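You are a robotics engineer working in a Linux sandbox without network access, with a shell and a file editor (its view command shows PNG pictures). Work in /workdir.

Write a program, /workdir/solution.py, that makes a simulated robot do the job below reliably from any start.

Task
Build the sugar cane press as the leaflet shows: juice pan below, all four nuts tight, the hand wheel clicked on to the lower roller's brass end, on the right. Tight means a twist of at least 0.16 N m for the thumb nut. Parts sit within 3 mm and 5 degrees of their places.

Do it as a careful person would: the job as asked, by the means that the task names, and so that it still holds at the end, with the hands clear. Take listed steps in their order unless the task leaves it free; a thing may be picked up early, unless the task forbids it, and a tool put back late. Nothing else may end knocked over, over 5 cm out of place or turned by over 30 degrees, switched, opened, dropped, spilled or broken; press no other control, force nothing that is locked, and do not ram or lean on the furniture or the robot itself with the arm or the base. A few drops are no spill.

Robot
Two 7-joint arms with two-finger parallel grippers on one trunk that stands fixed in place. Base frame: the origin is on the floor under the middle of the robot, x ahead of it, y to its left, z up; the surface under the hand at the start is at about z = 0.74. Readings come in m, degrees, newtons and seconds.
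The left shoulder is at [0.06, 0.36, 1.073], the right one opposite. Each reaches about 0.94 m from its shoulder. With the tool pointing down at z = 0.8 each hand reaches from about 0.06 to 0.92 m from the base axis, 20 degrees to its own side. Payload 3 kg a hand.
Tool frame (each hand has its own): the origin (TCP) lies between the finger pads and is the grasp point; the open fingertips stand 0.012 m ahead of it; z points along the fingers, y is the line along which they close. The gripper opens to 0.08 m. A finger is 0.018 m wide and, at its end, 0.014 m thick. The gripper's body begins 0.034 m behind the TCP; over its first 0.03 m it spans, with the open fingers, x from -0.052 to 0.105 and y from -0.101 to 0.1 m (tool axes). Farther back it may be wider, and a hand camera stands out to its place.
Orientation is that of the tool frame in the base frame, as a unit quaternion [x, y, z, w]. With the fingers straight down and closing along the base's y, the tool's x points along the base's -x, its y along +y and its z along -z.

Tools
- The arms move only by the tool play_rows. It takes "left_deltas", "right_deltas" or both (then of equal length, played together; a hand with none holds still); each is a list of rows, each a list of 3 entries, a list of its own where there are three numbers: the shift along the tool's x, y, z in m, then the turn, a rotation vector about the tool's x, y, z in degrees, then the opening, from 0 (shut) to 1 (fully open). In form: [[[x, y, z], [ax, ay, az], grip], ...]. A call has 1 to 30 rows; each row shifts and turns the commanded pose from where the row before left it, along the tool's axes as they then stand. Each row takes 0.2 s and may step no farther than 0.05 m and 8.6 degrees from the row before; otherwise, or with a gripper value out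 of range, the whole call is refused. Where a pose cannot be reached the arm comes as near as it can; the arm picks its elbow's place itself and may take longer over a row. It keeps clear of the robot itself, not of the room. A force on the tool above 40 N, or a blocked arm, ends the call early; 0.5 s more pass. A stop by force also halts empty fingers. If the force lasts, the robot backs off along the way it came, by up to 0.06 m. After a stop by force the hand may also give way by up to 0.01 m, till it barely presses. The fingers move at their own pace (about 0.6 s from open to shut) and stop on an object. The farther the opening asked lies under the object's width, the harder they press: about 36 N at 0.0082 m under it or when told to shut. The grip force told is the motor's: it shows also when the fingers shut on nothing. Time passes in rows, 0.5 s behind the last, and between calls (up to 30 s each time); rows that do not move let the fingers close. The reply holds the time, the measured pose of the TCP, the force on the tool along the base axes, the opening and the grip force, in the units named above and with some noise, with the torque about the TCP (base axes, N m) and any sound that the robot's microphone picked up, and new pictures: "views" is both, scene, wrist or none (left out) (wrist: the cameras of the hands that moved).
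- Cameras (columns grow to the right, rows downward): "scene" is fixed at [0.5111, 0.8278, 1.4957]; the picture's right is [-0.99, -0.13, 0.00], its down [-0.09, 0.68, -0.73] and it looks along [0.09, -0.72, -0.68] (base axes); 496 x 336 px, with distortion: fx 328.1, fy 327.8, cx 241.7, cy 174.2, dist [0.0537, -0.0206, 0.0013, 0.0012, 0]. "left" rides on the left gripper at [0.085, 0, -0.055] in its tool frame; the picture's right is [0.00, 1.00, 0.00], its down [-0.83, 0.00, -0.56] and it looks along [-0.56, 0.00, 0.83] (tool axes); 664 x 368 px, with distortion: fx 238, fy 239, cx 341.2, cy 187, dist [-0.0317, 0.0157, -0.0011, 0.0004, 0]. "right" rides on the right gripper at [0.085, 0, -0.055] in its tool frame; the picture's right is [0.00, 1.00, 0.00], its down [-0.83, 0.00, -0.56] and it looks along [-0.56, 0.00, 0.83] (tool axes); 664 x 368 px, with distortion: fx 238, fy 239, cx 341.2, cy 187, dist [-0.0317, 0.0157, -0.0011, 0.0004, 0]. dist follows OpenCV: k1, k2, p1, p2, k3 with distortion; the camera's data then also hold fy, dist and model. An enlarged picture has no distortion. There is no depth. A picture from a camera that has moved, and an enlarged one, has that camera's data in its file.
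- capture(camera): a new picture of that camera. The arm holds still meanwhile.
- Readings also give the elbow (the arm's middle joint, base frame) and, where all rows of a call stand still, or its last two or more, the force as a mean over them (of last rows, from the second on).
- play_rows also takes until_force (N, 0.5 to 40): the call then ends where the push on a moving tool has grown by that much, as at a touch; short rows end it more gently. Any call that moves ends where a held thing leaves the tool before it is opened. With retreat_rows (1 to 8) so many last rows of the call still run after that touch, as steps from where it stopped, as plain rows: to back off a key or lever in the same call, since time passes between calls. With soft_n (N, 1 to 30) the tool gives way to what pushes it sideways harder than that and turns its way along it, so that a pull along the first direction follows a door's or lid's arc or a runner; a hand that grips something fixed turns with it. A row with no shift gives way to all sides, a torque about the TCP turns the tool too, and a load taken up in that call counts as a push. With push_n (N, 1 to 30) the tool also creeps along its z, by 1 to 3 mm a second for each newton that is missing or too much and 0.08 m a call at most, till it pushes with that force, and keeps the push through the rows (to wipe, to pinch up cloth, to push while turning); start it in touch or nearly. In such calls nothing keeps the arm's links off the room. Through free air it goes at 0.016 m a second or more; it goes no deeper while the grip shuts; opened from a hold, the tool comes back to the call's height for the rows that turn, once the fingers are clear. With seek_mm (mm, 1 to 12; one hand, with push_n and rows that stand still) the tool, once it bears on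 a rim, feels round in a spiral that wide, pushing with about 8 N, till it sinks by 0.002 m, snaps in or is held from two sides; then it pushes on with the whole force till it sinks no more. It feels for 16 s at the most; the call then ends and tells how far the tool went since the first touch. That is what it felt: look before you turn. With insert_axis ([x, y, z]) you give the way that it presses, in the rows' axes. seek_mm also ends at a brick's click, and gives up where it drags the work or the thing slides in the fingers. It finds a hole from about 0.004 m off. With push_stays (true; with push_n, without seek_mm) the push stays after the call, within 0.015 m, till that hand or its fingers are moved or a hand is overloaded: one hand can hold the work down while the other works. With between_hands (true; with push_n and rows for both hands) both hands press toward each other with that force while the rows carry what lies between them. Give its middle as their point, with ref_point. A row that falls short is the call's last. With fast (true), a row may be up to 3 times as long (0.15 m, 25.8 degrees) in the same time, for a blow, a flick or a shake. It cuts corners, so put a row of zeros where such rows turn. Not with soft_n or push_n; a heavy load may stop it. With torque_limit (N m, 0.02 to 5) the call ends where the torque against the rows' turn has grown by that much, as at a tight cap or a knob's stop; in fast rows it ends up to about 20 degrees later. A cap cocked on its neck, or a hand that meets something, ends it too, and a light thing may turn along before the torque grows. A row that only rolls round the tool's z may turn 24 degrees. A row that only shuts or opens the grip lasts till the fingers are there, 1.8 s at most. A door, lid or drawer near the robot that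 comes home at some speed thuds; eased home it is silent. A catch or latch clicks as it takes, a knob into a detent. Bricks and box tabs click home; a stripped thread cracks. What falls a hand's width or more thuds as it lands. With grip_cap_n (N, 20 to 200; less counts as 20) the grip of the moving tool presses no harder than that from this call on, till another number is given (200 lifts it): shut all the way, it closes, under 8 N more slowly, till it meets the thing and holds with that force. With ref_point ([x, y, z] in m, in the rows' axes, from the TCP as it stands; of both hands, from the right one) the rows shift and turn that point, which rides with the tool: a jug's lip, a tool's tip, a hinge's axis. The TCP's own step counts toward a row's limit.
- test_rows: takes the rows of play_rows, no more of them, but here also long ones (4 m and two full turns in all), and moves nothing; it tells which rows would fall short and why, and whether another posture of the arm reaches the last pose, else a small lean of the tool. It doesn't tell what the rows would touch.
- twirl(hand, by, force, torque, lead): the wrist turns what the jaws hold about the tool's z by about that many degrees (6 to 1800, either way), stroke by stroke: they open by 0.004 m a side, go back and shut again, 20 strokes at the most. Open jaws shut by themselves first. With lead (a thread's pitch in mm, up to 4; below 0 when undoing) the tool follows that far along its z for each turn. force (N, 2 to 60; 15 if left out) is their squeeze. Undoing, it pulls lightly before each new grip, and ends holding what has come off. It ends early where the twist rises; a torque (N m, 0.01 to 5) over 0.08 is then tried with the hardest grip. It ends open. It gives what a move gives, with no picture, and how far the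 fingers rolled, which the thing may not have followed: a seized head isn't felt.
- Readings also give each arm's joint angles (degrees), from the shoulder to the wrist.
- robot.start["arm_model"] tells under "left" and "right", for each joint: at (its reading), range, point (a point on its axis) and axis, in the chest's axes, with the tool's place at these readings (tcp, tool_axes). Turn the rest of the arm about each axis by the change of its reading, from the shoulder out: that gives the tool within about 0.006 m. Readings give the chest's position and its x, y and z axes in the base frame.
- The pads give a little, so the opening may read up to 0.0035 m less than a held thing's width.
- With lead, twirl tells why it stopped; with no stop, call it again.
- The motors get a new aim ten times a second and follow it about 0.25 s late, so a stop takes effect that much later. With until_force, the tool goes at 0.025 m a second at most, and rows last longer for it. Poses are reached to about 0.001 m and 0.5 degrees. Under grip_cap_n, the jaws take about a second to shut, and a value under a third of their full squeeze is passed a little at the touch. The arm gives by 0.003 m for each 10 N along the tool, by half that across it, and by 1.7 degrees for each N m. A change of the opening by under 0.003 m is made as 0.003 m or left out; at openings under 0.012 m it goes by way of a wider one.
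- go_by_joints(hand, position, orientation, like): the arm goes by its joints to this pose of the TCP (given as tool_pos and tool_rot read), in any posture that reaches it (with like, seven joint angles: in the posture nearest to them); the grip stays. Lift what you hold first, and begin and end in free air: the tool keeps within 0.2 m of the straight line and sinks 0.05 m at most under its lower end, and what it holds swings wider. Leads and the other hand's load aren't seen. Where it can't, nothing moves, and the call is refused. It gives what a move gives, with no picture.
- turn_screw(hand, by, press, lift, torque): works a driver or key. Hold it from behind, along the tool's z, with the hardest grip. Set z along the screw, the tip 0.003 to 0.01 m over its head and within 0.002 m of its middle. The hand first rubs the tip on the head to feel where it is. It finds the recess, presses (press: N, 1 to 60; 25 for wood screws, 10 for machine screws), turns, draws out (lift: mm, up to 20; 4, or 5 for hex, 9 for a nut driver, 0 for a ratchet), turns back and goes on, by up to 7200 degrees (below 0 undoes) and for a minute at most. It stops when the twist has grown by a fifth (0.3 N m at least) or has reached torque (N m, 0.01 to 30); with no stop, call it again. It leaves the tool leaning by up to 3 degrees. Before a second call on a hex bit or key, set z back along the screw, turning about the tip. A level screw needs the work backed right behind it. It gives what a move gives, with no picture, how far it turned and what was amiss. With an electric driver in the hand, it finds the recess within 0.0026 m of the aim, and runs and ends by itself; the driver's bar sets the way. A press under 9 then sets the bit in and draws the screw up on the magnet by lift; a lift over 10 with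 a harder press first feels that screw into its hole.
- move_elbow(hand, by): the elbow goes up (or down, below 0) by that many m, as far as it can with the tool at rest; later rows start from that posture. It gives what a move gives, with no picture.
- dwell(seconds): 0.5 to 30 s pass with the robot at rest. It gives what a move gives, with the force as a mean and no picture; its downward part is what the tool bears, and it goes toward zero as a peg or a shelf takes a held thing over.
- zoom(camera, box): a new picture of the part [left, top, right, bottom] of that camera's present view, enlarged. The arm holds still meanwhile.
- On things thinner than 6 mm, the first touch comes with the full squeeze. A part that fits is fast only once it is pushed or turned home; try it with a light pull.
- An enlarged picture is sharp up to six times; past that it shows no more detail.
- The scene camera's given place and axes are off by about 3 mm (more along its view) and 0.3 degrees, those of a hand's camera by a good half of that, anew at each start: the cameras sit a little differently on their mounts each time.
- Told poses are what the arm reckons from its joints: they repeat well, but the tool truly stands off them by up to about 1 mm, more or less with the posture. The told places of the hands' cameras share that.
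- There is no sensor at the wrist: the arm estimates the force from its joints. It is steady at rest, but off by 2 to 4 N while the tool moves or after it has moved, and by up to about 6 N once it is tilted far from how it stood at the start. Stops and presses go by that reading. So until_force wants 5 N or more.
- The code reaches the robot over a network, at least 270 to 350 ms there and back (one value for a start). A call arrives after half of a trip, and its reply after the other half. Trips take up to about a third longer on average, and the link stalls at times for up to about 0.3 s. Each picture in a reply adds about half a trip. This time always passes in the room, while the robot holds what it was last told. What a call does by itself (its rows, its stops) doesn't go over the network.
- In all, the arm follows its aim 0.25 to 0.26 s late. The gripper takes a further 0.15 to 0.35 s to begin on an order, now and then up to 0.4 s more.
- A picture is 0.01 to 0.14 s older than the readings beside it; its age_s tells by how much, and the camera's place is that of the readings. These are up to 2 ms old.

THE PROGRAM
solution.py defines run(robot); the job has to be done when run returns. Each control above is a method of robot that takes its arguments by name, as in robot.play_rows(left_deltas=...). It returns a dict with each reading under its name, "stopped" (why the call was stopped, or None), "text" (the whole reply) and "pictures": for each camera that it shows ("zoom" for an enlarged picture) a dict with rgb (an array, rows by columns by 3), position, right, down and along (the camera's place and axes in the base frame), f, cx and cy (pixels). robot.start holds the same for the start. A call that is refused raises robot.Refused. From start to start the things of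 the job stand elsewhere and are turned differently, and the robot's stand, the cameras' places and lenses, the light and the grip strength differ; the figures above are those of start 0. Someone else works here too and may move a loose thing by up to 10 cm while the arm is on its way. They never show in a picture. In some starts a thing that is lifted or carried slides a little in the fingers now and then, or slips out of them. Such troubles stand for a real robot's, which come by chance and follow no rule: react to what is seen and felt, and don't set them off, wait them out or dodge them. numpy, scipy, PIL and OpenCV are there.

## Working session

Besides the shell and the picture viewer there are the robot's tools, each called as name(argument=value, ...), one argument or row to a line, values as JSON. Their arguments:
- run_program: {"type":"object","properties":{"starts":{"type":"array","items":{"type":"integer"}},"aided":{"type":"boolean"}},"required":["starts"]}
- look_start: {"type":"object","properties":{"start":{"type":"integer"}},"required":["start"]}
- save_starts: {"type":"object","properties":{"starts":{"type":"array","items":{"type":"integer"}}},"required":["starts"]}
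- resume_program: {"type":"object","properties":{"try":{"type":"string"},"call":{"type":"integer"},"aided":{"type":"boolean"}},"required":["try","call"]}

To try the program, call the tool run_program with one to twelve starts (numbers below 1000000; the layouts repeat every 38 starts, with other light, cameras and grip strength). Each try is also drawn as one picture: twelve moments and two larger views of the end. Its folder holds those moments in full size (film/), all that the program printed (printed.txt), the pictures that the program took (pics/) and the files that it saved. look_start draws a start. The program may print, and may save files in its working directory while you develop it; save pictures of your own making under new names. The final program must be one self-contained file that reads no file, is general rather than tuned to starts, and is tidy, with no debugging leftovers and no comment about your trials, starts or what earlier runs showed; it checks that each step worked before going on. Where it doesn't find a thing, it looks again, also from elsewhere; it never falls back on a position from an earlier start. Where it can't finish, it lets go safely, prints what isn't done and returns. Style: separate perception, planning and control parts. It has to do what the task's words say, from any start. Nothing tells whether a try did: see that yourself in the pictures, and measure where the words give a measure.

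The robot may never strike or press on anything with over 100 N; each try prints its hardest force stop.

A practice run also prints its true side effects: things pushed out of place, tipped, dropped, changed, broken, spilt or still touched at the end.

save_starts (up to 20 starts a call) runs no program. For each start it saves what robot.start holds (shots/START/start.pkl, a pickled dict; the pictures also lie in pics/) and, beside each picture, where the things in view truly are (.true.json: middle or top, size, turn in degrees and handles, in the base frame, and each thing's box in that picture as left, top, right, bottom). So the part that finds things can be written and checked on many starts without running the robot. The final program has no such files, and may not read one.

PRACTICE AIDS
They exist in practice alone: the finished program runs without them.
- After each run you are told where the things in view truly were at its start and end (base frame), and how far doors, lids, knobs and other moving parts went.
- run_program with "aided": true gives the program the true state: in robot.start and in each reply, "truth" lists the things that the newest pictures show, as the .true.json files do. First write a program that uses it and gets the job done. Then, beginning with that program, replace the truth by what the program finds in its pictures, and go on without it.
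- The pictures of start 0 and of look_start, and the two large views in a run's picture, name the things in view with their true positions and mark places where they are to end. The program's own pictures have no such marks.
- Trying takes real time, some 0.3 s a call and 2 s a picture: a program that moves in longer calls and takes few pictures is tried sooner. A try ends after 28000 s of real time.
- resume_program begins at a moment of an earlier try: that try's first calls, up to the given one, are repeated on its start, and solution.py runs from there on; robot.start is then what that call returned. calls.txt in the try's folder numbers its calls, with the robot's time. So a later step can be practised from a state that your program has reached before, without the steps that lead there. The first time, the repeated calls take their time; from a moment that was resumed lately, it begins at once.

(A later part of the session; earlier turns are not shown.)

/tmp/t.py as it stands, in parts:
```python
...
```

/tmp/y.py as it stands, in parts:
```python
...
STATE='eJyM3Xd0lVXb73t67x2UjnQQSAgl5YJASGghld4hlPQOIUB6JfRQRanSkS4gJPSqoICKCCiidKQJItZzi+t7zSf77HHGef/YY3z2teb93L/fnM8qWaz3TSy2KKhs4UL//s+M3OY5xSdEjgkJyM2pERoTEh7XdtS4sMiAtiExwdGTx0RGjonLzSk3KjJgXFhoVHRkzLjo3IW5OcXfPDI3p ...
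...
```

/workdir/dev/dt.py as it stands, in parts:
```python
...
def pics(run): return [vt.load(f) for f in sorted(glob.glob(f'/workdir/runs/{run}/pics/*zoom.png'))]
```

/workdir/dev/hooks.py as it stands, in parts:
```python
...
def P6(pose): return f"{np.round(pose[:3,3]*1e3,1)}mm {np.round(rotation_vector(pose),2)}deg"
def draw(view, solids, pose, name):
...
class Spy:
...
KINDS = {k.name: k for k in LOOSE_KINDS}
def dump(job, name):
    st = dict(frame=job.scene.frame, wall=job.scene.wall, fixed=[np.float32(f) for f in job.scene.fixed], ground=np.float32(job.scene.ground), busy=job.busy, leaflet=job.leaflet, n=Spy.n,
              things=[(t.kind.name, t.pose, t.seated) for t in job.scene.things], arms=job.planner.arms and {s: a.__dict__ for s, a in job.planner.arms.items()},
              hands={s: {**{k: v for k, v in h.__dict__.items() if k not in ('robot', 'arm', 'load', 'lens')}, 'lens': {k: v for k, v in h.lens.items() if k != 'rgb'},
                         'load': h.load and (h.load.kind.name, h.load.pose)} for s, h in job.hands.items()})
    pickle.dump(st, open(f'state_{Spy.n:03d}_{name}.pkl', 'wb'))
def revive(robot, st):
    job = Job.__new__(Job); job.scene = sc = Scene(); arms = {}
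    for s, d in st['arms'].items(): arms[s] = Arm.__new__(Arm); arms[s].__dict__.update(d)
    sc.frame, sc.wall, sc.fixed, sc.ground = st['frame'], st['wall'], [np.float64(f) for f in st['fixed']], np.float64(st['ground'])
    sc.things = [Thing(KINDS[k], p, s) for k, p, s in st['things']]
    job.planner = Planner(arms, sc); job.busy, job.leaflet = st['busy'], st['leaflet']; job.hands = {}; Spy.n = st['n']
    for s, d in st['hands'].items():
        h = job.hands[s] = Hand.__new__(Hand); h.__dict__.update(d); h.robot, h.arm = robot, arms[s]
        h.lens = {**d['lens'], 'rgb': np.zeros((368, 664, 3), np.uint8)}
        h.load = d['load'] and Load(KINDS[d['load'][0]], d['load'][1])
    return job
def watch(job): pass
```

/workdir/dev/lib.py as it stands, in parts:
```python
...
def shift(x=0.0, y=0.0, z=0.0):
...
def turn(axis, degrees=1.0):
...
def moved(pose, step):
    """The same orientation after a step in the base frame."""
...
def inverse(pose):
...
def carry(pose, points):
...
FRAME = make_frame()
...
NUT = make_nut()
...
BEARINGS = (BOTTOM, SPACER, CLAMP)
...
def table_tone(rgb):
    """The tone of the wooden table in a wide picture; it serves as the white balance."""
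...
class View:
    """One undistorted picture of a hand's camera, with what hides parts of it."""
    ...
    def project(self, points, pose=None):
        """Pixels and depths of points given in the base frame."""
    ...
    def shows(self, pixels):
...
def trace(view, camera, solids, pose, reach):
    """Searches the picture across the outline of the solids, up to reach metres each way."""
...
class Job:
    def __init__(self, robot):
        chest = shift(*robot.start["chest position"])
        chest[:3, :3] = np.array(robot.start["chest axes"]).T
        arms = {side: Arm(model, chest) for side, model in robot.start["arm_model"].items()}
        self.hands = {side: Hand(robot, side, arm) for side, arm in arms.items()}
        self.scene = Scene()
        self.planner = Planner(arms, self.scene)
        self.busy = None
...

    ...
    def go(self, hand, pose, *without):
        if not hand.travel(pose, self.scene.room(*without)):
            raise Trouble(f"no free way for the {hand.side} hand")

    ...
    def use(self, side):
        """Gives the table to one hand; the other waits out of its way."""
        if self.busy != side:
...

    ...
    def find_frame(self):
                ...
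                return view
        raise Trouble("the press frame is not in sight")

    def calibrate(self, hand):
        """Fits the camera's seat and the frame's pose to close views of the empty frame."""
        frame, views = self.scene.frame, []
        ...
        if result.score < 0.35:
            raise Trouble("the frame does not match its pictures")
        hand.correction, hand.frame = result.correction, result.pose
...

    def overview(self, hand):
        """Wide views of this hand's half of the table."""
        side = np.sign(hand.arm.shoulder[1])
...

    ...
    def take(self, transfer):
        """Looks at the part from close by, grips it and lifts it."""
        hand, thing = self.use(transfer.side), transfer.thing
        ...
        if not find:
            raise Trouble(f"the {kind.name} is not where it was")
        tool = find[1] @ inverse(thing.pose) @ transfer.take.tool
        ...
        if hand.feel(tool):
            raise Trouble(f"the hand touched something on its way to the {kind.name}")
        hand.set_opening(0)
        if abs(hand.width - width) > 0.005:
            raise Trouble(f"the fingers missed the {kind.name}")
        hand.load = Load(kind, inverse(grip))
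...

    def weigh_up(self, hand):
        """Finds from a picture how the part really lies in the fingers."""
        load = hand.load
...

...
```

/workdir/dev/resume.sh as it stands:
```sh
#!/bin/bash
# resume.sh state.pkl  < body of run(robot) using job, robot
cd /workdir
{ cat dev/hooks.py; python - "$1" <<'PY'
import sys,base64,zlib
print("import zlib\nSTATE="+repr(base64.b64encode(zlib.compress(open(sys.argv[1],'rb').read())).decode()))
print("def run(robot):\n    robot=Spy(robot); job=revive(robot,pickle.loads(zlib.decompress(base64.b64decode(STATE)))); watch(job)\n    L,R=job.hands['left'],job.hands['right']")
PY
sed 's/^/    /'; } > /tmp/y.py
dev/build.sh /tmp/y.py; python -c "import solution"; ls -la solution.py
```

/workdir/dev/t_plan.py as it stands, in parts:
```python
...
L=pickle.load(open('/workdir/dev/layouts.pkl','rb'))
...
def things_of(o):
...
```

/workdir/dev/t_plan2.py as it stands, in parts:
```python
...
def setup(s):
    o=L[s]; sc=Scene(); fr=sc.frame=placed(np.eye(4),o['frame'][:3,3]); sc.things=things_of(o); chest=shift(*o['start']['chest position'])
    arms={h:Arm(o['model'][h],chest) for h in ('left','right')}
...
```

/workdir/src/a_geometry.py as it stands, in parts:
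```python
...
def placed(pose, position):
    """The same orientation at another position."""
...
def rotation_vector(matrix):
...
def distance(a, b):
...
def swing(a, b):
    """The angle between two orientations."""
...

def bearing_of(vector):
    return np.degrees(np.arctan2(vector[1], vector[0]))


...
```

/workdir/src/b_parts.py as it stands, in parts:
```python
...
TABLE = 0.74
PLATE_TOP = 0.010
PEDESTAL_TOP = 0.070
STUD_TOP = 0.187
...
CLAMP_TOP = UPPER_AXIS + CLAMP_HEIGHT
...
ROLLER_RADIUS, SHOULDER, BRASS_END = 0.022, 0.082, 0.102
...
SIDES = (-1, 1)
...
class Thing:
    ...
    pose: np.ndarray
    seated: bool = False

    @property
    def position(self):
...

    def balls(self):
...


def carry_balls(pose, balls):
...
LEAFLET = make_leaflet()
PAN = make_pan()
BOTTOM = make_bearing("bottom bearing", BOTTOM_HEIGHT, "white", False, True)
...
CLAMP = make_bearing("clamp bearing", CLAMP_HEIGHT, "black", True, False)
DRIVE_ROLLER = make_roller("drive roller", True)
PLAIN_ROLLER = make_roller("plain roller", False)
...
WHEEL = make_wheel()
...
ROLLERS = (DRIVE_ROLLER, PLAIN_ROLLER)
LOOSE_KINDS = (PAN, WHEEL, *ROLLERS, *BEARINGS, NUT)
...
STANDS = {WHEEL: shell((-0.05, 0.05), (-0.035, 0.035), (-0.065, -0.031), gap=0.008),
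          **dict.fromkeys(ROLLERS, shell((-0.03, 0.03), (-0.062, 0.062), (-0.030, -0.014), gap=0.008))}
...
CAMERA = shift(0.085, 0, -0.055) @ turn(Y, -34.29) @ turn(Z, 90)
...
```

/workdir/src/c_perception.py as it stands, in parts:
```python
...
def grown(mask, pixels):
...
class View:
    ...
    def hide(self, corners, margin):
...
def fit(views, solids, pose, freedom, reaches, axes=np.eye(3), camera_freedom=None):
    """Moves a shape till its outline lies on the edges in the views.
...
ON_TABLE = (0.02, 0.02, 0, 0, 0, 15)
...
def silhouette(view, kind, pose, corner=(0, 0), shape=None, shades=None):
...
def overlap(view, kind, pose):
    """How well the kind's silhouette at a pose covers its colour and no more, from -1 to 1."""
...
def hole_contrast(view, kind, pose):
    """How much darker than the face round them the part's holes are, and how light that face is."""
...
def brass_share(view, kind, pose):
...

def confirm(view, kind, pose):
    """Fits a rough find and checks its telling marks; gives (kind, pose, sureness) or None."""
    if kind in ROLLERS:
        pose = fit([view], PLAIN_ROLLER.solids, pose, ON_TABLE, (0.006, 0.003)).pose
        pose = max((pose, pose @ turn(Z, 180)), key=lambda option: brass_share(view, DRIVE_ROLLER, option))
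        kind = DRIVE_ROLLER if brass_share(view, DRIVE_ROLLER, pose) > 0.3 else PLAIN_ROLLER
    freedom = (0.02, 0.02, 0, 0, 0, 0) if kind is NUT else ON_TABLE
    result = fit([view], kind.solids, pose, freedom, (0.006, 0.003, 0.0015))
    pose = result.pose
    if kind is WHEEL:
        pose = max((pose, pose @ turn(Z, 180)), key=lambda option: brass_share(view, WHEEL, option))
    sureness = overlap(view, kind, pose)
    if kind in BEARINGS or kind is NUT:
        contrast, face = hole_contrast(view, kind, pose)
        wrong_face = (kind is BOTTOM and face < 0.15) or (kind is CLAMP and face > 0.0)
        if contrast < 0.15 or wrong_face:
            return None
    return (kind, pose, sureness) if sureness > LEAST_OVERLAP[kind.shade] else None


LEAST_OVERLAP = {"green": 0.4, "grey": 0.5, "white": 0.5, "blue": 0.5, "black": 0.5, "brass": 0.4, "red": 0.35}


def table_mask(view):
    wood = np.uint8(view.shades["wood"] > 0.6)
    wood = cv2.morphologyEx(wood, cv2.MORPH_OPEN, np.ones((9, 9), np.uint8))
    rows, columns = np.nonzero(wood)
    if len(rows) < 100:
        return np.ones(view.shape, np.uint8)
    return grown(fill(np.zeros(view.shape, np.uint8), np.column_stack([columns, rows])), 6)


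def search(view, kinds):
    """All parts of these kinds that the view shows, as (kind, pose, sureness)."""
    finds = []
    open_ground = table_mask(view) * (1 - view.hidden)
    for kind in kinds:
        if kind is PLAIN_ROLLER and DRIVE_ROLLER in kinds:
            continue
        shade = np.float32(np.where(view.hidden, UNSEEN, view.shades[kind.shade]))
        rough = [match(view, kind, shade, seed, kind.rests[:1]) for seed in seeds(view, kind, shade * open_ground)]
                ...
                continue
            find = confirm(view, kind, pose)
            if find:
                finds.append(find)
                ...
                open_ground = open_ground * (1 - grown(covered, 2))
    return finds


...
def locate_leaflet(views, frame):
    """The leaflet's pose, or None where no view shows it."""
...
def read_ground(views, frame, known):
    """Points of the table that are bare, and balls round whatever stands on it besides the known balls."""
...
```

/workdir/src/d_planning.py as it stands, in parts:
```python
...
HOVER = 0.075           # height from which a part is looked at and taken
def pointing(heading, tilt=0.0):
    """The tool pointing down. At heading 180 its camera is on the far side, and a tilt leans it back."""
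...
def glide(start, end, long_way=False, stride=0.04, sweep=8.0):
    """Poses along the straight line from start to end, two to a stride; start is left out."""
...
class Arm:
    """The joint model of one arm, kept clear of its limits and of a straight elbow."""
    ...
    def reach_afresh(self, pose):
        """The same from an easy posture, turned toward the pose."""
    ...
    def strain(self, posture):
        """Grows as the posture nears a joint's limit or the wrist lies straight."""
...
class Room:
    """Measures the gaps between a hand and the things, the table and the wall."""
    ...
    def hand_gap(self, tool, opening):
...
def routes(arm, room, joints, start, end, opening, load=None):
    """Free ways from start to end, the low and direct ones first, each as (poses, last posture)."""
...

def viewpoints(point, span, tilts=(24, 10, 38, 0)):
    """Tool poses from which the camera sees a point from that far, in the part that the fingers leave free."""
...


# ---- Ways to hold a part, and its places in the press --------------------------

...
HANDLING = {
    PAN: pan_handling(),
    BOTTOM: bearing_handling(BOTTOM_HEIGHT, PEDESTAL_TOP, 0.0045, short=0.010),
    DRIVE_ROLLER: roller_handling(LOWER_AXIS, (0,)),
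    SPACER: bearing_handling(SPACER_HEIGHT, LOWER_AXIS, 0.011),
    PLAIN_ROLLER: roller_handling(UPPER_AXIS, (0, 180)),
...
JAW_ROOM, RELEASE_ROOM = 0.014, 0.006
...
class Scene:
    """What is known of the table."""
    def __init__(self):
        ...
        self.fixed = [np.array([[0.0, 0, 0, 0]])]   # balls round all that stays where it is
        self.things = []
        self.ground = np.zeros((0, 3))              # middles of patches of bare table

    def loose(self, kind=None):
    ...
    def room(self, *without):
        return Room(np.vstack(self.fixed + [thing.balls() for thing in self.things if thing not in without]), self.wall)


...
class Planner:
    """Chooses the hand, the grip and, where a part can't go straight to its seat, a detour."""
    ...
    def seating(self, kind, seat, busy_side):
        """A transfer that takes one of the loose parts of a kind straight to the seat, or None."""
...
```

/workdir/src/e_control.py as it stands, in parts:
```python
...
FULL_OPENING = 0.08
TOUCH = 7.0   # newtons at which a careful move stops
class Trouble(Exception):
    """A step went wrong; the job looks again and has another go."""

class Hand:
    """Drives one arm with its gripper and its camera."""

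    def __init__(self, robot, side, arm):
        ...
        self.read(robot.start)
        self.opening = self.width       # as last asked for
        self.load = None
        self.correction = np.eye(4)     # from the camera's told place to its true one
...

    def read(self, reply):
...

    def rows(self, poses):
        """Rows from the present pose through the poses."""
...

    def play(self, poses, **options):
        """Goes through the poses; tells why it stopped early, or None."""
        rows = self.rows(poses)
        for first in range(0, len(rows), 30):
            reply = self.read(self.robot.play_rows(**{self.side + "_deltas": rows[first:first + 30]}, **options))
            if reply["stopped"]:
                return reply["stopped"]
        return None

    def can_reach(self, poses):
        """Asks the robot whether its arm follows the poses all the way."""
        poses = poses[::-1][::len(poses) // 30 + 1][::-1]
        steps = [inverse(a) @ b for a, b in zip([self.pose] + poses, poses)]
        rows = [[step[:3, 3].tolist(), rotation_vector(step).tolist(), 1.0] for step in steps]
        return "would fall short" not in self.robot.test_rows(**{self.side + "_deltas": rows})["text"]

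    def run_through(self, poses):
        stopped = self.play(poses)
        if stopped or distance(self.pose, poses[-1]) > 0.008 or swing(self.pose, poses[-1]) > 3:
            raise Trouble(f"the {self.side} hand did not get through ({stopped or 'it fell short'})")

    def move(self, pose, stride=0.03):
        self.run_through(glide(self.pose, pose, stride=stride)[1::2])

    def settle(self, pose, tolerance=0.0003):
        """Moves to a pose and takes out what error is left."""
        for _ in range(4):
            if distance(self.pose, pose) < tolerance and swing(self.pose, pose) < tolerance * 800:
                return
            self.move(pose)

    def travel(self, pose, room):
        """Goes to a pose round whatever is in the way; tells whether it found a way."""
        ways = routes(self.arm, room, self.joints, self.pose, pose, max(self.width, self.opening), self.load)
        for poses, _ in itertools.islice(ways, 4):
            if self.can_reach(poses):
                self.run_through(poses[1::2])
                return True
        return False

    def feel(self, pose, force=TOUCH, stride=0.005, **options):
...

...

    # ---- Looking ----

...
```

```bash
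cd /workdir/dev; export OMP_NUM_THREADS=1; echo $PYTHONPATH; python - < /tmp/t.py
```

```text
[0.102, 0.086, 0.081, 0.08, 0.076, 0.096, 0.085, 0.099, 0.091, 0.089, 0.072, 0.079, 0.086, 0.096, 0.075, 0.089, 0.074, 0.073]
[(237.2, 340.7, 187.6), (476.1, 334.5, 243.4), (386.0, 334.9, 239.8), (364.1, 337.1, 242.0)]
left [708.   40.9 737.9]mm [-0.09 -0.13 -0.19]deg corr [-1.9 -0.4  0.6]mm [ 0.11 -0.03  0.18]deg {'green': 0.7930555555555555, 'grey': 0.8287461773700305}
    1 [-0.1 -0.1  0.5]mm [-0.    0.   -0.06]deg 0.82  
    2 [-0.   0.1 -0.3]mm [-0.    0.   -0.01]deg 0.9  
    3 [ 0.1 -0.1 -0.6]mm [ 0.   -0.    0.04]deg 0.75  
    0 [ 1.1 -0.5 -3.2]mm [-0.    0.   -0.16]deg 0.81 [2.  1.7] [1.2 1.7]
    4 [-0.2 -0.5 -1.9]mm [ 0.   -0.    0.13]deg 0.85 [1.9 2.3] [2.1 1.2]
    5 [ 0.3 -4.9 -2.6]mm [-0.    0.   -0.12]deg 0.81 [0.3 1.3] [1.  1.2]
left [708.   40.9 737.7]mm [-0.09 -0.11 -0.07]deg corr [-1.8 -0.5  0.8]mm [ 0.09 -0.03  0.08]deg {'green': 0.7597109304426377, 'grey': 0.8262757871878393}
    1 [-0.1 -0.   0.5]mm [-0.    0.   -0.07]deg 0.82  
    2 [-0.   0.  -0.3]mm [-0.    0.   -0.03]deg 0.9  
    3 [ 0.1 -0.  -0.5]mm [ 0.   -0.    0.02]deg 0.77  
    0 [ 1.1 -0.3 -3.3]mm [-0.    0.   -0.18]deg 0.81 [2.1 1.9] [1.2 1.7]
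    4 [-0.1 -0.5 -1.9]mm [ 0.   -0.    0.12]deg 0.86 [2.3 2.5] [2.2 1.3]
    5 [ 0.8 -4.8 -2.6]mm [-0.    0.   -0.14]deg 0.8 [0.8 1.4] [1.  1.1]
right [708.1  40.3 737.6]mm [-0.06 -0.16 -0.15]deg corr [-0.9  0.6  1.1]mm [-0.02 -0.01  0.13]deg {'green': 0.7221458046767538, 'grey': 0.8318452380952381}
    6 [-0.  -0.   0.2]mm [-0.    0.   -0.06]deg 0.82  
    7 [ 0.  -0.  -0.7]mm [ 0.   -0.    0.01]deg 0.8  
    8 [-0.1  0.1  0.4]mm [ 0.   -0.    0.02]deg 0.75  
    9 [ 0.3  2.5 -4.8]mm [-0.    0.   -0.03]deg 0.69 [2.6 1.1] [0.7 1.6]
    10 [ 3.1  8.2 -5.7]mm [-0.    0.   -0.01]deg 0.55 [3.3 0.5] [1.6 1.3]
right [708.1  40.2 737.5]mm [-0.11 -0.16  0.03]deg corr [-1.   0.6  1.2]mm [-0.02  0.04 -0.05]deg {'green': 0.6542338709677419, 'grey': 0.7508771929824561}
    6 [-0.  -0.   0.2]mm [-0.    0.   -0.05]deg 0.82  
    7 [ 0.  -0.  -0.7]mm [ 0.   -0.    0.03]deg 0.8  
    8 [-0.1  0.1  0.4]mm [ 0.   -0.    0.03]deg 0.75  
    9 [ 0.   2.3 -4.7]mm [-0.  0. -0.]deg 0.69 [2.6 0.4] [1.  1.6]
    10 [ 2.1  8.6 -6. ]mm [-0.    0.   -0.02]deg 0.57 [2.5 0.2] [1.2 1.2]
```

```bash
cd /workdir/dev; export OMP_NUM_THREADS=1; cat > t_lens.py <<'EOF'
from t_plan import *
def bundle(P,idx,wood,T,frame,label,names=None):
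    V=[View(P[i],np.eye(4),wood,0.08) for i in idx]; base=[(v.focal,v.centre.copy()) for v in V]
    objs=[(t.kind.solids,t.pose) for t in T if t.kind in BEARINGS+(NUT,)]
    # params: cam 6, fscale, k1, frame xyz+yaw, world shift xyz
    sc=np.array([.002]*3+[.3]*3+[.01,.01]+[.004,.004,.00001,1]+[.0007,.0007,.002])
    def proj(v,x,pts):
        corr=shift(*x[:3])@turn(x[3:6]); l=carry(inverse(v.told@corr),pts+x[12:15]); n=l[:,:2]/l[:,2:]
        return n*(1+x[6]+x[7]*(n**2).sum(1,keepdims=True))*v.focal+v.centre
    u=np.zeros(15)
    for reach in (0.005,0.003,0.002,0.002):
        x=u*sc; obs=[]
        for v in V:
            fr=moved(frame@turn(Z,x[11]),x[8:11])
            for j,(sol,pose) in enumerate([(FRAME.solids,fr)]+objs):
                if j and not v.shows(v.project(pose[:3,3])[0])[0]: continue
                e=trace(v,v.told@shift(*x[:3])@turn(x[3:6]),sol,moved(pose,x[12:15]),reach)
                if e is not None:
                    ok=np.isfinite(e.miss); obs.append((v,j,e.points[ok],e.pixels[ok],e.normals[ok]))
        def res(u):
            x=u*sc; fr=moved(frame@turn(Z,x[11]),x[8:11])
            r=np.concatenate([((proj(v,x,carry(fr if j==0 else objs[j-1][1],p))-px)*n).sum(1) for v,j,p,px,n in obs])
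            return np.concatenate([0.5*np.sign(r)*np.sqrt(np.log1p((r/0.7)**2)),u])
        u=least_squares(res,u,max_nfev=15).x
    x=u*sc; print(label,'cam',(x[:3]*1e3).round(1),x[3:6].round(2),'f %.4f k1 %.4f'%(x[6],x[7]),'frame',(x[8:11]*1e3).round(1),x[11].round(2),'world',(x[12:]*1e3).round(1))
    fr=moved(frame@turn(Z,x[11]),x[8:11])
    for v in V:
        r=np.concatenate([((proj(v,x,carry(fr if j==0 else objs[j-1][1],p))-px)*n).sum(1) for w,j,p,px,n in obs if w is v and j==0])
        r2=np.concatenate([((proj(v,x,carry(objs[j-1][1],p))-px)*n).sum(1) for w,j,p,px,n in obs if w is v and j]+[[0]])
        print('    frame mean %.2f mad %.2f | parts mean %.2f mad %.2f'%(np.median(r),np.median(abs(r)),np.median(r2),np.median(abs(r2))))
if __name__=='__main__':
    P=pics('009_start0'); T=things_of(L[0])
    bundle(P,[1,2,3,0,4,5],table_tone(P[0]['rgb']),T,shift(0.708,0.041,0.74),'left')
    bundle(P,[6,7,8,9,10],table_tone(P[9]['rgb']),T,shift(0.708,0.041,0.74),'right')
EOF
python t_lens.py
```

```text
left cam [-2.1 -0.7  1.7] [ 0.04  0.05 -0.01] f -0.0039 k1 0.0040 frame [-1.9 -0.2 -0. ] 0.02 world [ 1.6  0.4 -1.8]
    frame mean 0.25 mad 0.68 | parts mean 0.35 mad 1.07
    frame mean 0.32 mad 0.47 | parts mean 0.62 mad 0.92
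    frame mean 0.23 mad 0.62 | parts mean 0.85 mad 0.97
    frame mean 0.34 mad 0.71 | parts mean 0.54 mad 0.88
    frame mean 0.33 mad 0.65 | parts mean 0.31 mad 0.64
    frame mean 0.33 mad 0.87 | parts mean 0.59 mad 0.82
right cam [-1.2  0.4  2.3] [-0.06  0.1  -0.11] f -0.0037 k1 0.0028 frame [-2.1  0.  -0. ] 0.09 world [ 1.7 -0.4 -1.8]
    frame mean 0.15 mad 0.58 | parts mean 0.14 mad 0.66
    frame mean 0.12 mad 0.54 | parts mean 0.49 mad 0.80
    frame mean 0.31 mad 0.75 | parts mean 0.00 mad 0.40
    frame mean 0.34 mad 1.19 | parts mean 0.73 mad 0.89
    frame mean 0.72 mad 1.76 | parts mean 0.41 mad 0.77
```

```bash
cd /workdir
python - <<'EOF'
s=open('src/b_parts.py').read()
s=s.replace("PLATE_TOP = 0.010","PLATE_TOP = 0.012")
s=s.replace('''    seated: bool = False
''','''    sureness: float = 1.0
    seated: bool = False
''')
open('src/b_parts.py','w').write(s)

s=open('src/a_geometry.py').read()
s=s.replace('''def bearing_of(''','''def blend(a, b, part):
    """The pose that lies that part of the way from a to b."""
    return placed(a @ turn(rotation_vector(inverse(a) @ b), part), a[:3, 3] + (b[:3, 3] - a[:3, 3]) * part)


def bearing_of(''')
open('src/a_geometry.py','w').write(s)

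s=open('src/c_perception.py').read()
old=s[s.index("def confirm("):s.index("LEAST_OVERLAP = ")]
new='''def confirm(view, kind, pose):
    """Fits a part near a pose on the table and checks its telling marks; gives a Thing or None."""
    freedom = (0.02, 0.02, 0, 0, 0, 0) if kind is NUT else ON_TABLE
    pose = fit([view], kind.solids, pose, freedom, (0.008, 0.004, 0.0015)).pose
    sureness = overlap(view, kind, pose)
    if kind in BEARINGS or kind is NUT:
        contrast, face = hole_contrast(view, kind, pose)
        if contrast < 0.15 or (kind is BOTTOM and face < 0.15) or (kind is CLAMP and face > 0.0):
            return None
    if sureness < LEAST_OVERLAP[kind.shade]:
        return None
    steepness = (view.pose[2, 3] - pose[2, 3]) / distance(pose, view.pose)
    return Thing(kind, pose, sureness * in_sight(view, kind, pose) ** 4 * steepness)


def in_sight(view, kind, pose):
    return view.shows(view.project(carry(pose, kind.balls[::3, :3]))[0]).mean()


def identify(view, kind, pose):
    """Tells from the brass on a rough find which roller it is and which way round a part lies."""
    if kind in ROLLERS or kind is WHEEL:
        marked = WHEEL if kind is WHEEL else DRIVE_ROLLER
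        pose = fit([view], (WHEEL if kind is WHEEL else PLAIN_ROLLER).solids, pose, ON_TABLE, (0.006, 0.003)).pose
        pose = max((pose, pose @ turn(Z, 180)), key=lambda option: brass_share(view, marked, option))
        if brass_share(view, marked, pose) > 0.3:
            kind = marked
        elif kind is WHEEL:
            pose = max((pose, pose @ turn(Z, 180)), key=lambda option: option[:3, 1] @ (view.pose - option)[:3, 3])
        elif view.shows(view.project(carry(pose, [(0, side * 0.095, 0) for side in SIDES]))[0]).all():
            kind = PLAIN_ROLLER
        else:
            return None
    return confirm(view, kind, pose)


def is_gone(view, thing):
    """Whether the view shows bare table where the thing was."""
    if in_sight(view, thing.kind, thing.pose) < 0.9:
        return False
    mask = silhouette(view, thing.kind, thing.pose) > 0
    return view.shades["wood"][mask].mean() > 0.75 and view.shades[thing.kind.shade][mask].mean() < 0.2


'''
s=s.replace(old,new)
s=s.replace('''"""All parts of these kinds that the view shows, as (kind, pose, sureness)."""''','''"""All parts of these kinds that the view shows."""''')
old=s[s.index("            find = confirm(view, kind, pose)\n"):s.index("    return finds\n")]
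new='''            thing = identify(view, kind, pose)
            if thing:
                finds.append(thing)
                covered = silhouette(view, thing.kind, thing.pose, shades=(kind.shade, "brass"))
                open_ground = open_ground * (1 - grown(covered, 4 if kind is WHEEL else 2))
'''
s=s.replace(old,new)
open('src/c_perception.py','w').write(s)

s=open('src/d_planning.py').read()
s=s.replace('''        self.things = []
''','''        self.stands = {}                            # balls round the wheel's holder and the rollers' rest
        self.things = []
''')
s=s.replace('''        return Room(np.vstack(self.fixed + [thing.balls() for thing in self.things if thing not in without]), self.wall)
''','''        parts = [thing.balls() for thing in self.things if thing not in without]
        return Room(np.vstack(self.fixed + list(self.stands.values()) + parts), self.wall)

    def missing(self):
        return [kind for kind in LOOSE_KINDS if sum(thing.kind is kind for thing in self.things) < kind.count]

    def add(self, finds):
        """Takes in new finds. Of two in one place, or of too many of a kind, the surer ones stay."""
        things = [thing for thing in self.things if thing.seated]
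        for thing in sorted(self.loose() + finds, key=lambda thing: -thing.sureness):
            wanted = sum(other.kind is thing.kind for other in things) < thing.kind.count
            if wanted and not any(distance(thing.pose, other.pose) < 0.45 * (thing.kind.size + other.kind.size)
                                  for other in things if not other.seated):
                things.append(thing)
                if thing.kind in STANDS and abs(thing.position[2] - TABLE - thing.kind.rests[0][2, 3]) < 0.002:
                    self.stands[thing.kind] = carry_balls(thing.pose, STANDS[thing.kind])
        self.things = things
''')
open('src/d_planning.py','w').write(s)

s=open('src/e_control.py').read()
s=s.replace('''        self.opening = self.width       # as last asked for
''','''        self.aim = self.pose            # the pose that the motors were last told
        self.opening = self.width       # as last asked for
''')
old=s[s.index("    def rows(self"):s.index("    # ---- Looking ----")]
new='''    def play(self, poses, **options):
        """Goes through the poses; tells why it stopped early, or None."""
        strides = []
        for last, pose in zip([self.aim] + poses, poses):
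            count = 1 + int(max(distance(last, pose) / 0.047, swing(last, pose) / 8.3))
            strides += [blend(last, pose, (index + 1) / count) for index in range(count)]
        while strides:
            batch, strides = strides[:30], strides[30:]
            rows = rows_through([self.aim] + batch, self.opening)
            reply = self.read(self.robot.play_rows(**{self.side + "_deltas": rows}, **options))
            if reply["stopped"] or distance(batch[-1], self.pose) > 0.008 or swing(batch[-1], self.pose) > 3:
                self.aim = self.pose
                return reply["stopped"] or "it fell short"
            # The readings scatter round the aim, so they correct it only by a part.
            self.aim = batch[-1] if strides else blend(batch[-1], self.pose, 0.2)
        return None

    def can_reach(self, poses):
        """Asks the robot whether its arm follows the poses all the way."""
        rows = rows_through([self.aim] + poses[::-1][::len(poses) // 30 + 1][::-1], self.opening)
        return "would fall short" not in self.robot.test_rows(**{self.side + "_deltas": rows})["text"]

    def run_through(self, poses):
        stopped = self.play(poses)
        if stopped:
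            raise Trouble(f"the {self.side} hand did not get through: {stopped}")

    def move(self, *poses, stride=0.03):
        """Goes in straight lines from pose to pose, with a halt at each corner."""
        legs = [glide(start, end, stride=stride)[1::2] + [end] for start, end in zip((self.aim,) + poses, poses)]
        self.run_through([pose for leg in legs for pose in leg][:-1])

    def travel(self, pose, room):
        """Goes to a pose round whatever is in the way; tells whether it found a way."""
        ways = routes(self.arm, room, self.joints, self.aim, pose, max(self.width, self.opening), self.load)
        for poses, _ in itertools.islice(ways, 4):
            if self.can_reach(poses):
                self.run_through(poses[1::2])
                return True
        return False

    def feel(self, pose, force=TOUCH, stride=0.005):
        """Moves slowly toward a pose; tells whether it touched something on the way."""
        return self.play(glide(self.aim, pose, stride=stride)[1::2], until_force=force) is not None

    def set_opening(self, opening):
        self.opening = opening
        self.play([self.aim])

    def rest(self):
        self.read(self.robot.dwell(seconds=0.5))

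    def twirl(self, **options):
        reply = self.read(self.robot.twirl(hand=self.side, **options))
        self.aim, self.opening = self.pose, self.width
        return reply

'''
s=s.replace(old,new)
s=s.replace('''class Hand:''','''def rows_through(poses, opening):
    steps = [inverse(last) @ pose for last, pose in zip(poses, poses[1:])]
    grip = float(np.clip(opening / FULL_OPENING, 0, 1))
    return [[step[:3, 3].tolist(), rotation_vector(step).tolist(), grip] for step in steps]


class Hand:''')
open('src/e_control.py','w').write(s)
EOF
cat > src/f_job.py <<'EOF'


# ============================================================================
# The job
# ============================================================================

ATTEMPTS = 8


class Job:
    def __init__(self, robot):
        chest = shift(*robot.start["chest position"])
        chest[:3, :3] = np.array(robot.start["chest axes"]).T
        arms = {side: Arm(model, chest) for side, model in robot.start["arm_model"].items()}
        self.hands = {side: Hand(robot, side, arm) for side, arm in arms.items()}
        self.scene = Scene()
        self.planner = Planner(arms, self.scene)
        self.busy = None
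        self.leaflet = None

    # ---- Getting about ----

    def go(self, hand, pose, *without):
        if not hand.travel(pose, self.scene.room(*without)):
            raise Trouble(f"no free way for the {hand.side} hand")

    def park(self, hand):
        side = np.sign(hand.arm.shoulder[1])
        self.go(hand, placed(pointing(-side * 45), hand.arm.shoulder + (0.33, side * 0.15, 0.02)))

    def use(self, side):
        """Gives the table to one hand; the other waits out of its way."""
        if self.busy != side:
            self.park(self.hands["left" if side == "right" else "right"])
            self.busy = side
        return self.hands[side]

    def go_to_any(self, hand, poses):
        """Goes to the first of the poses that is easy to get to; tells whether there was one."""
        room = self.scene.room()
        for pose in poses:
            posture = hand.arm.reach_afresh(pose)
            if (posture and hand.arm.strain(posture) < 1.2 and room.hand_gap(pose, hand.width) > 0.02
                    and hand.travel(pose, room)):
                return True
        return False

    # ---- Getting to know the table ----

    def find_frame(self):
        for side, x, y in (("left", 0.66, 0.08), ("right", 0.66, -0.10), ("left", 0.55, 0.35), ("right", 0.55, -0.35)):
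            hand = self.use(side)
            finds = search(hand.view(), [FRAME]) if self.go_to_any(hand, viewpoints((x, y, TABLE), 0.47)) else []
            if finds:
                pose = max(finds, key=lambda find: find.sureness).pose
                self.scene.frame = pose if pose[0, 0] > 0 else pose @ turn(Z, 180)
                self.scene.fixed.append(carry_balls(self.scene.frame, FRAME.balls))
                return
        raise Trouble("the press frame is not in sight")

    def calibrate(self, hand):
        """Fits the camera's seat and the frame's pose to close views of the empty frame."""
        frame, views = self.scene.frame, []
        outline = carry(frame, np.vstack([corners for corners, _ in FRAME.solids]))
        side = np.sign(hand.arm.shoulder[1])
        for headings, tilts, height in (((180, 170 * -side), (38, 25), 0.187), ((-90 * side, -120 * side), (5, 20), 0.12),
                                        ((0, 40 * side, -40 * side), (20, 5, -10), 0.12)):
            target = carry(frame, (0, 0, height))
            if self.go_to_any(hand, viewpoints(target, 0.36 - height, tilts, headings, 4)):
                hand.rest()
                views.append(hand.view(outline))
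        reaches = (0.006, 0.003, 0.0015, 0.001)
        result = fit(views, FRAME.solids, frame, (0.004, 0.004, 0.001, 0.1, 0.1, 1), reaches,
                     camera_freedom=(0.0015,) * 3 + (0.2,) * 3)
        if result.score < 0.35:
            raise Trouble("the frame does not match its pictures")
        hand.correction, hand.frame = result.correction, result.pose
        self.scene.frame = result.pose

    def overview(self, hand, headings=HEADINGS):
        """Wide views of this hand's half of the table."""
        side = np.sign(hand.arm.shoulder[1])
        for x, y in ((0.03, 0.10), (-0.05, 0.33)):
            if self.go_to_any(hand, viewpoints(carry(self.scene.frame, (x, side * y, 0)), 0.41, headings=headings)):
                yield hand.view()

    def survey(self):
        self.find_frame()
        views = []
        for side in (self.busy, "left" if self.busy == "right" else "right"):
            hand = self.use(side)
            self.calibrate(hand)
            views += self.overview(hand)
        self.leaflet = locate_leaflet(views, self.scene.frame)
        if self.leaflet is not None:
            self.scene.fixed.append(carry_balls(self.leaflet, LEAFLET.balls))
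            self.scene.wall = self.leaflet[0, 3] + 0.19
        for view in views:
            self.take_stock(view)
        known = self.scene.fixed[1:] + [thing.balls() for thing in self.scene.things]
        self.scene.ground, strangers = read_ground(views, self.scene.frame, known)
        self.scene.fixed.append(strangers)

    def take_stock(self, view):
        """Brings the list of loose parts up to date; the leaflet's drawings and the press itself are left out."""
        scene = self.scene
        if self.leaflet is not None:
            view.hide(carry(self.leaflet, LEAFLET.solids[0][0]), 0.004)
        for thing in scene.things:
            for corners, _ in thing.kind.solids if thing.seated else ():
                view.hide(carry(thing.pose, corners), 0.004)
        scene.things = [thing for thing in scene.things if thing.seated or not is_gone(view, thing)]
        kinds = [kind for kind in LOOSE_KINDS if sum(thing.seated for thing in scene.things if thing.kind is kind) < kind.count]
        scene.add([thing for thing in search(view, kinds) for x, y, _ in [carry(inverse(scene.frame), thing.position)]
                   if -0.33 < x < 0.25 and abs(y) < 0.6 and (abs(x) > 0.088 or abs(y) > 0.085)])

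    def look_for_missing(self):
        """Looks over the table, from other sides too, till every part is accounted for."""
        for headings in (HEADINGS, HEADINGS[::-1], HEADINGS[5:]):
            for side in (self.busy, "left" if self.busy == "right" else "right"):
                for view in self.overview(self.use(side), headings) if self.scene.missing() else ():
                    self.take_stock(view)
                    if not self.scene.missing():
                        return

    # ---- Taking a part and putting it down ----

    def take(self, transfer):
        """Looks at the part from close by, grips it and lifts it."""
        hand, thing = self.use(transfer.side), transfer.thing
        kind, width = thing.kind, HANDLING[thing.kind].width
        hand.opening = width + JAW_ROOM
        self.go(hand, moved(transfer.take.tool, Z * HOVER))
        view = hand.view()
        seen = confirm(view, kind, thing.pose)
        if not seen or distance(seen.pose, thing.pose) > 0.012 or swing(seen.pose, thing.pose) > 6:
            self.scene.things.remove(thing)
            self.take_stock(view)
            raise Trouble(f"the {kind.name} is not where it was")
        tool = seen.pose @ inverse(thing.pose) @ transfer.take.tool
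        thing.pose = seen.pose
        hand.move(moved(tool, Z * 0.045))
        self.planner.failed.append((hand.side, transfer.take.tool))
        if hand.feel(tool):
            raise Trouble(f"the hand touched something on its way to the {kind.name}")
        hand.set_opening(0)
        self.scene.things.remove(thing)
        if abs(hand.width - width) > 0.004:
            raise Trouble(f"the fingers missed the {kind.name}")
        hand.load = transfer.load
        hand.move(moved(hand.aim, Z * HOVER), stride=0.02)
        self.check_hold(hand)
        self.planner.failed.pop()
        return hand

    def check_hold(self, hand):
        kind = hand.load.kind
        if hand.width < 0.5 * HANDLING[kind].width:
            hand.load = None
            raise Trouble(f"the {kind.name} slipped out of the fingers")

    def inspect_load(self, hand):
        """Finds from a picture how the part really lies in the fingers."""
        self.check_hold(hand)
        load = hand.load
        view = hand.view(carry(hand.pose @ load.pose, np.vstack([corners for corners, _ in load.kind.solids])))
        result = fit([view], load.kind.solids, view.tool @ load.pose, (0.003, 0.0005, 0.003, 0.5, 4, 0.2),
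                     (0.006, 0.003, 0.0015, 0.001), axes=view.tool[:3, :3])
        load.pose = inverse(view.tool) @ result.pose

    def let_go(self, hand, way_out, seated):
        thing = Thing(hand.load.kind, hand.pose @ hand.load.pose, seated=seated)
        hand.set_opening(hand.width + RELEASE_ROOM + 0.001)
        hand.load = None
        self.scene.things.append(thing)
        hand.move(moved(hand.aim, way_out))
        return thing

    def put_down(self, hand, pose):
        """Sets the held part on the table at a pose."""
        self.go(hand, moved(pose @ inverse(hand.load.pose), Z * HOVER))
        self.inspect_load(hand)
        tool = pose @ inverse(hand.load.pose)
        hand.move(moved(tool, Z * 0.015))
        hand.feel(moved(tool, -Z * 0.004))
        self.let_go(hand, Z * HOVER, seated=False).pose = pose

    # ---- Seating ----

    def line_up(self, hand, transfer):
        """Carries the part to where it goes in; gives the tool pose that seats it."""
        self.go(hand, moved(transfer.put.tool, HANDLING[hand.load.kind].entry))
        self.inspect_load(hand)
        return hand.frame @ inverse(self.scene.frame) @ transfer.put.part @ inverse(hand.load.pose)

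    def lower(self, hand, tool, gate, offsets, short=0.0):
        """Lowers the part toward its seat. Where it lands on the gate, that high over the seat, it tries beside."""
        for offset in offsets:
            aim = moved(tool, offset)
            hand.move(moved(aim, Z * max(hand.aim[2, 3] - tool[2, 3], gate + 0.006)), moved(aim, Z * (gate + 0.006)))
            hand.feel(moved(aim, Z * (short or -0.006)))
            self.check_hold(hand)
            if hand.pose[2, 3] - tool[2, 3] < short + 0.005:
                return
            hand.move(placed(hand.aim, hand.aim[:3, 3] * (1, 1, 0) + Z * (tool[2, 3] + gate + 0.006)), stride=0.015)
        raise Trouble(f"the {hand.load.kind.name} does not go down to its seat")

    def seat_by_lowering(self, hand, transfer):
        kind = hand.load.kind
        handling, tool = HANDLING[kind], self.line_up(hand, transfer)
        if kind in BEARINGS:
            gate, step = handling.entry[2] - 0.018, 0.0009
            offsets = [step * np.array(way) for way in ((0, 0, 0), (0, 0, 0), X, -X, Y, -Y)]
        else:
            gate = PEDESTAL_TOP - PLATE_TOP if kind is PAN else ROLLER_RADIUS
            offsets = [Y * across for across in (0, 0.002, -0.002, 0.004, -0.004)]
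        self.lower(hand, tool, gate, offsets, handling.short)
        self.let_go(hand, handling.entry, seated=True).pose = transfer.put.part

    def seat_nut(self, hand, transfer):
        tool = self.line_up(hand, transfer)
        gate = STUD_TOP - CLAMP_TOP
        hand.move(moved(tool, Z * (gate + 0.006)))
        hand.feel(moved(tool, Z * (gate - 0.006)), stride=0.002)

    def install(self, kind, seat):
        for _ in range(ATTEMPTS):
            try:
                self.look_for_missing()
                transfer = self.planner.seating(kind, seat, self.busy)
                if transfer:
                    hand = self.take(transfer)
                    (self.seat_nut if kind is NUT else self.seat_by_lowering)(hand, transfer)
                    return
                detour = self.planner.detour(kind, seat)
                if not detour:
                    raise Trouble(f"there is no way to get a {kind.name} to its seat")
                self.put_down(self.take(detour), detour.put.part)
            except Trouble as trouble:
                print(f"Trying again: {trouble}.")
                raise
EOF
python - <<'EOF'
s=open('src/d_planning.py').read()
old=s[s.index("def viewpoints("):s.index("# ---- Ways to hold a part")]
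new='''HEADINGS = (180, 150, -150, 120, -120, 90, -90, 45, -45, 0)


def viewpoints(point, span, tilts=(24, 10, 38, 0), headings=HEADINGS, above=10):
    """Tool poses from which the camera sees a point from that far, so many degrees above the picture's middle."""
    for tilt, heading in itertools.product(tilts, headings):
        tool = pointing(heading, tilt)
        camera = tool @ CAMERA @ turn(X, above)
        yield placed(tool, point - span * camera[:3, 2] - camera[:3, 3])


'''
s=s.replace(old,new)
open('src/d_planning.py','w').write(s)
s=open('dev/hooks.py').read()
s=s.replace("things=[(t.kind.name, t.pose, t.seated) for t in job.scene.things],","things=[(t.kind.name, t.pose, t.sureness, t.seated) for t in job.scene.things], stands={k.name: np.float32(b) for k, b in job.scene.stands.items()},")
s=s.replace("sc.things = [Thing(KINDS[k], p, s) for k, p, s in st['things']]","sc.things = [Thing(KINDS[k], *a) for k, *a in st['things']]; sc.stands = {KINDS[k]: np.float64(b) for k, b in st['stands'].items()}")
s=s.replace("def watch(job): pass\n",'''def say(*a): print(Spy.n, *a); print('#', *a, file=open('log.txt', 'a'))
def note(*a): print('#', Spy.n, *a, file=open('log.txt', 'a'))
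def wrapm(cls, name, after=None, before=None):
    f = getattr(cls, name) if isinstance(cls, type) else cls[name]
    def g(*a, **k):
        b = before(*a, **k) if before else None
        r = f(*a, **k)
        if after: after(r, b, *a, **k)
        return r
    if isinstance(cls, type): setattr(cls, name, g)
    else: cls[name] = g
LAST = {}
def watch(job):
    def after_fit(r, b, views, solids, *a, **k): LAST['fit'] = (views, solids, r)
    wrapm(globals(), 'fit', after_fit)
    def after_inspect(r, old, job, hand):
        v, solids, res = LAST['fit']; draw(v[0], solids, res.pose, f'held_{Spy.n:03d}')
        d = placed(hand.load.pose @ inverse(old), hand.load.pose[:3, 3] - old[:3, 3])
        note('held', hand.load.kind.name, P6(d), {k: round(x, 2) for k, x in res.agreement.items()}, hand.width)
    wrapm(Job, 'inspect_load', after_inspect, lambda job, hand: hand.load.pose.copy())
    def after_cal(r, b, job, hand): note('cal', hand.side, P6(hand.correction), P6(hand.frame), LAST['fit'][2].agreement)
    wrapm(Job, 'calibrate', after_cal)
    def after_survey(r, b, job):
        note('survey', [(t.kind.name[:3], *np.round(t.position[:2], 3).tolist(), round(t.sureness, 2)) for t in job.scene.things], 'leaflet', job.leaflet is not None and P6(job.leaflet)); dump(job, 'survey')
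    wrapm(Job, 'survey', after_survey)
    wrapm(Job, 'install', lambda r, b, job, kind, seat: (note('installed', kind.name, 'cpu', round(time.process_time())), dump(job, kind.name[:3])))
    wrapm(Job, 'take', before=lambda job, t: note('take', t.side, t.thing.kind.name, t.thing.position, 'to', t.put.part[:3, 3], round(t.take.cost, 1), round(t.put.cost, 1)))
    wrapm(Job, 'lower', lambda r, b, job, hand, tool, *a: note('lowered', hand.load.kind.name, np.round((hand.pose - tool)[:3, 3] * 1e3, 1)))
''')
open('dev/hooks.py','w').write(s)
EOF
cat > /tmp/x.py <<'EOF'
def run(robot):
    robot=Spy(robot); job=Job(robot); watch(job)
    job.survey()
    for kind in list(HANDLING)[:6]:
        for seat in HANDLING[kind].seats: job.install(kind,seat)
    job.install(NUT,HANDLING[NUT].seats[0]); hand=job.hands[job.busy]; hand.view()
    for by in (720,1800,1800):
        r=hand.twirl(by=by,lead=1.25,torque=0.22); say(r['text'][-900:]); hand.view()
        if r['stopped']: break
    dump(job,'twirled')
EOF
cat dev/hooks.py /tmp/x.py > /tmp/y.py; dev/build.sh /tmp/y.py; python -c "import solution"
```

```text
(no output)
```

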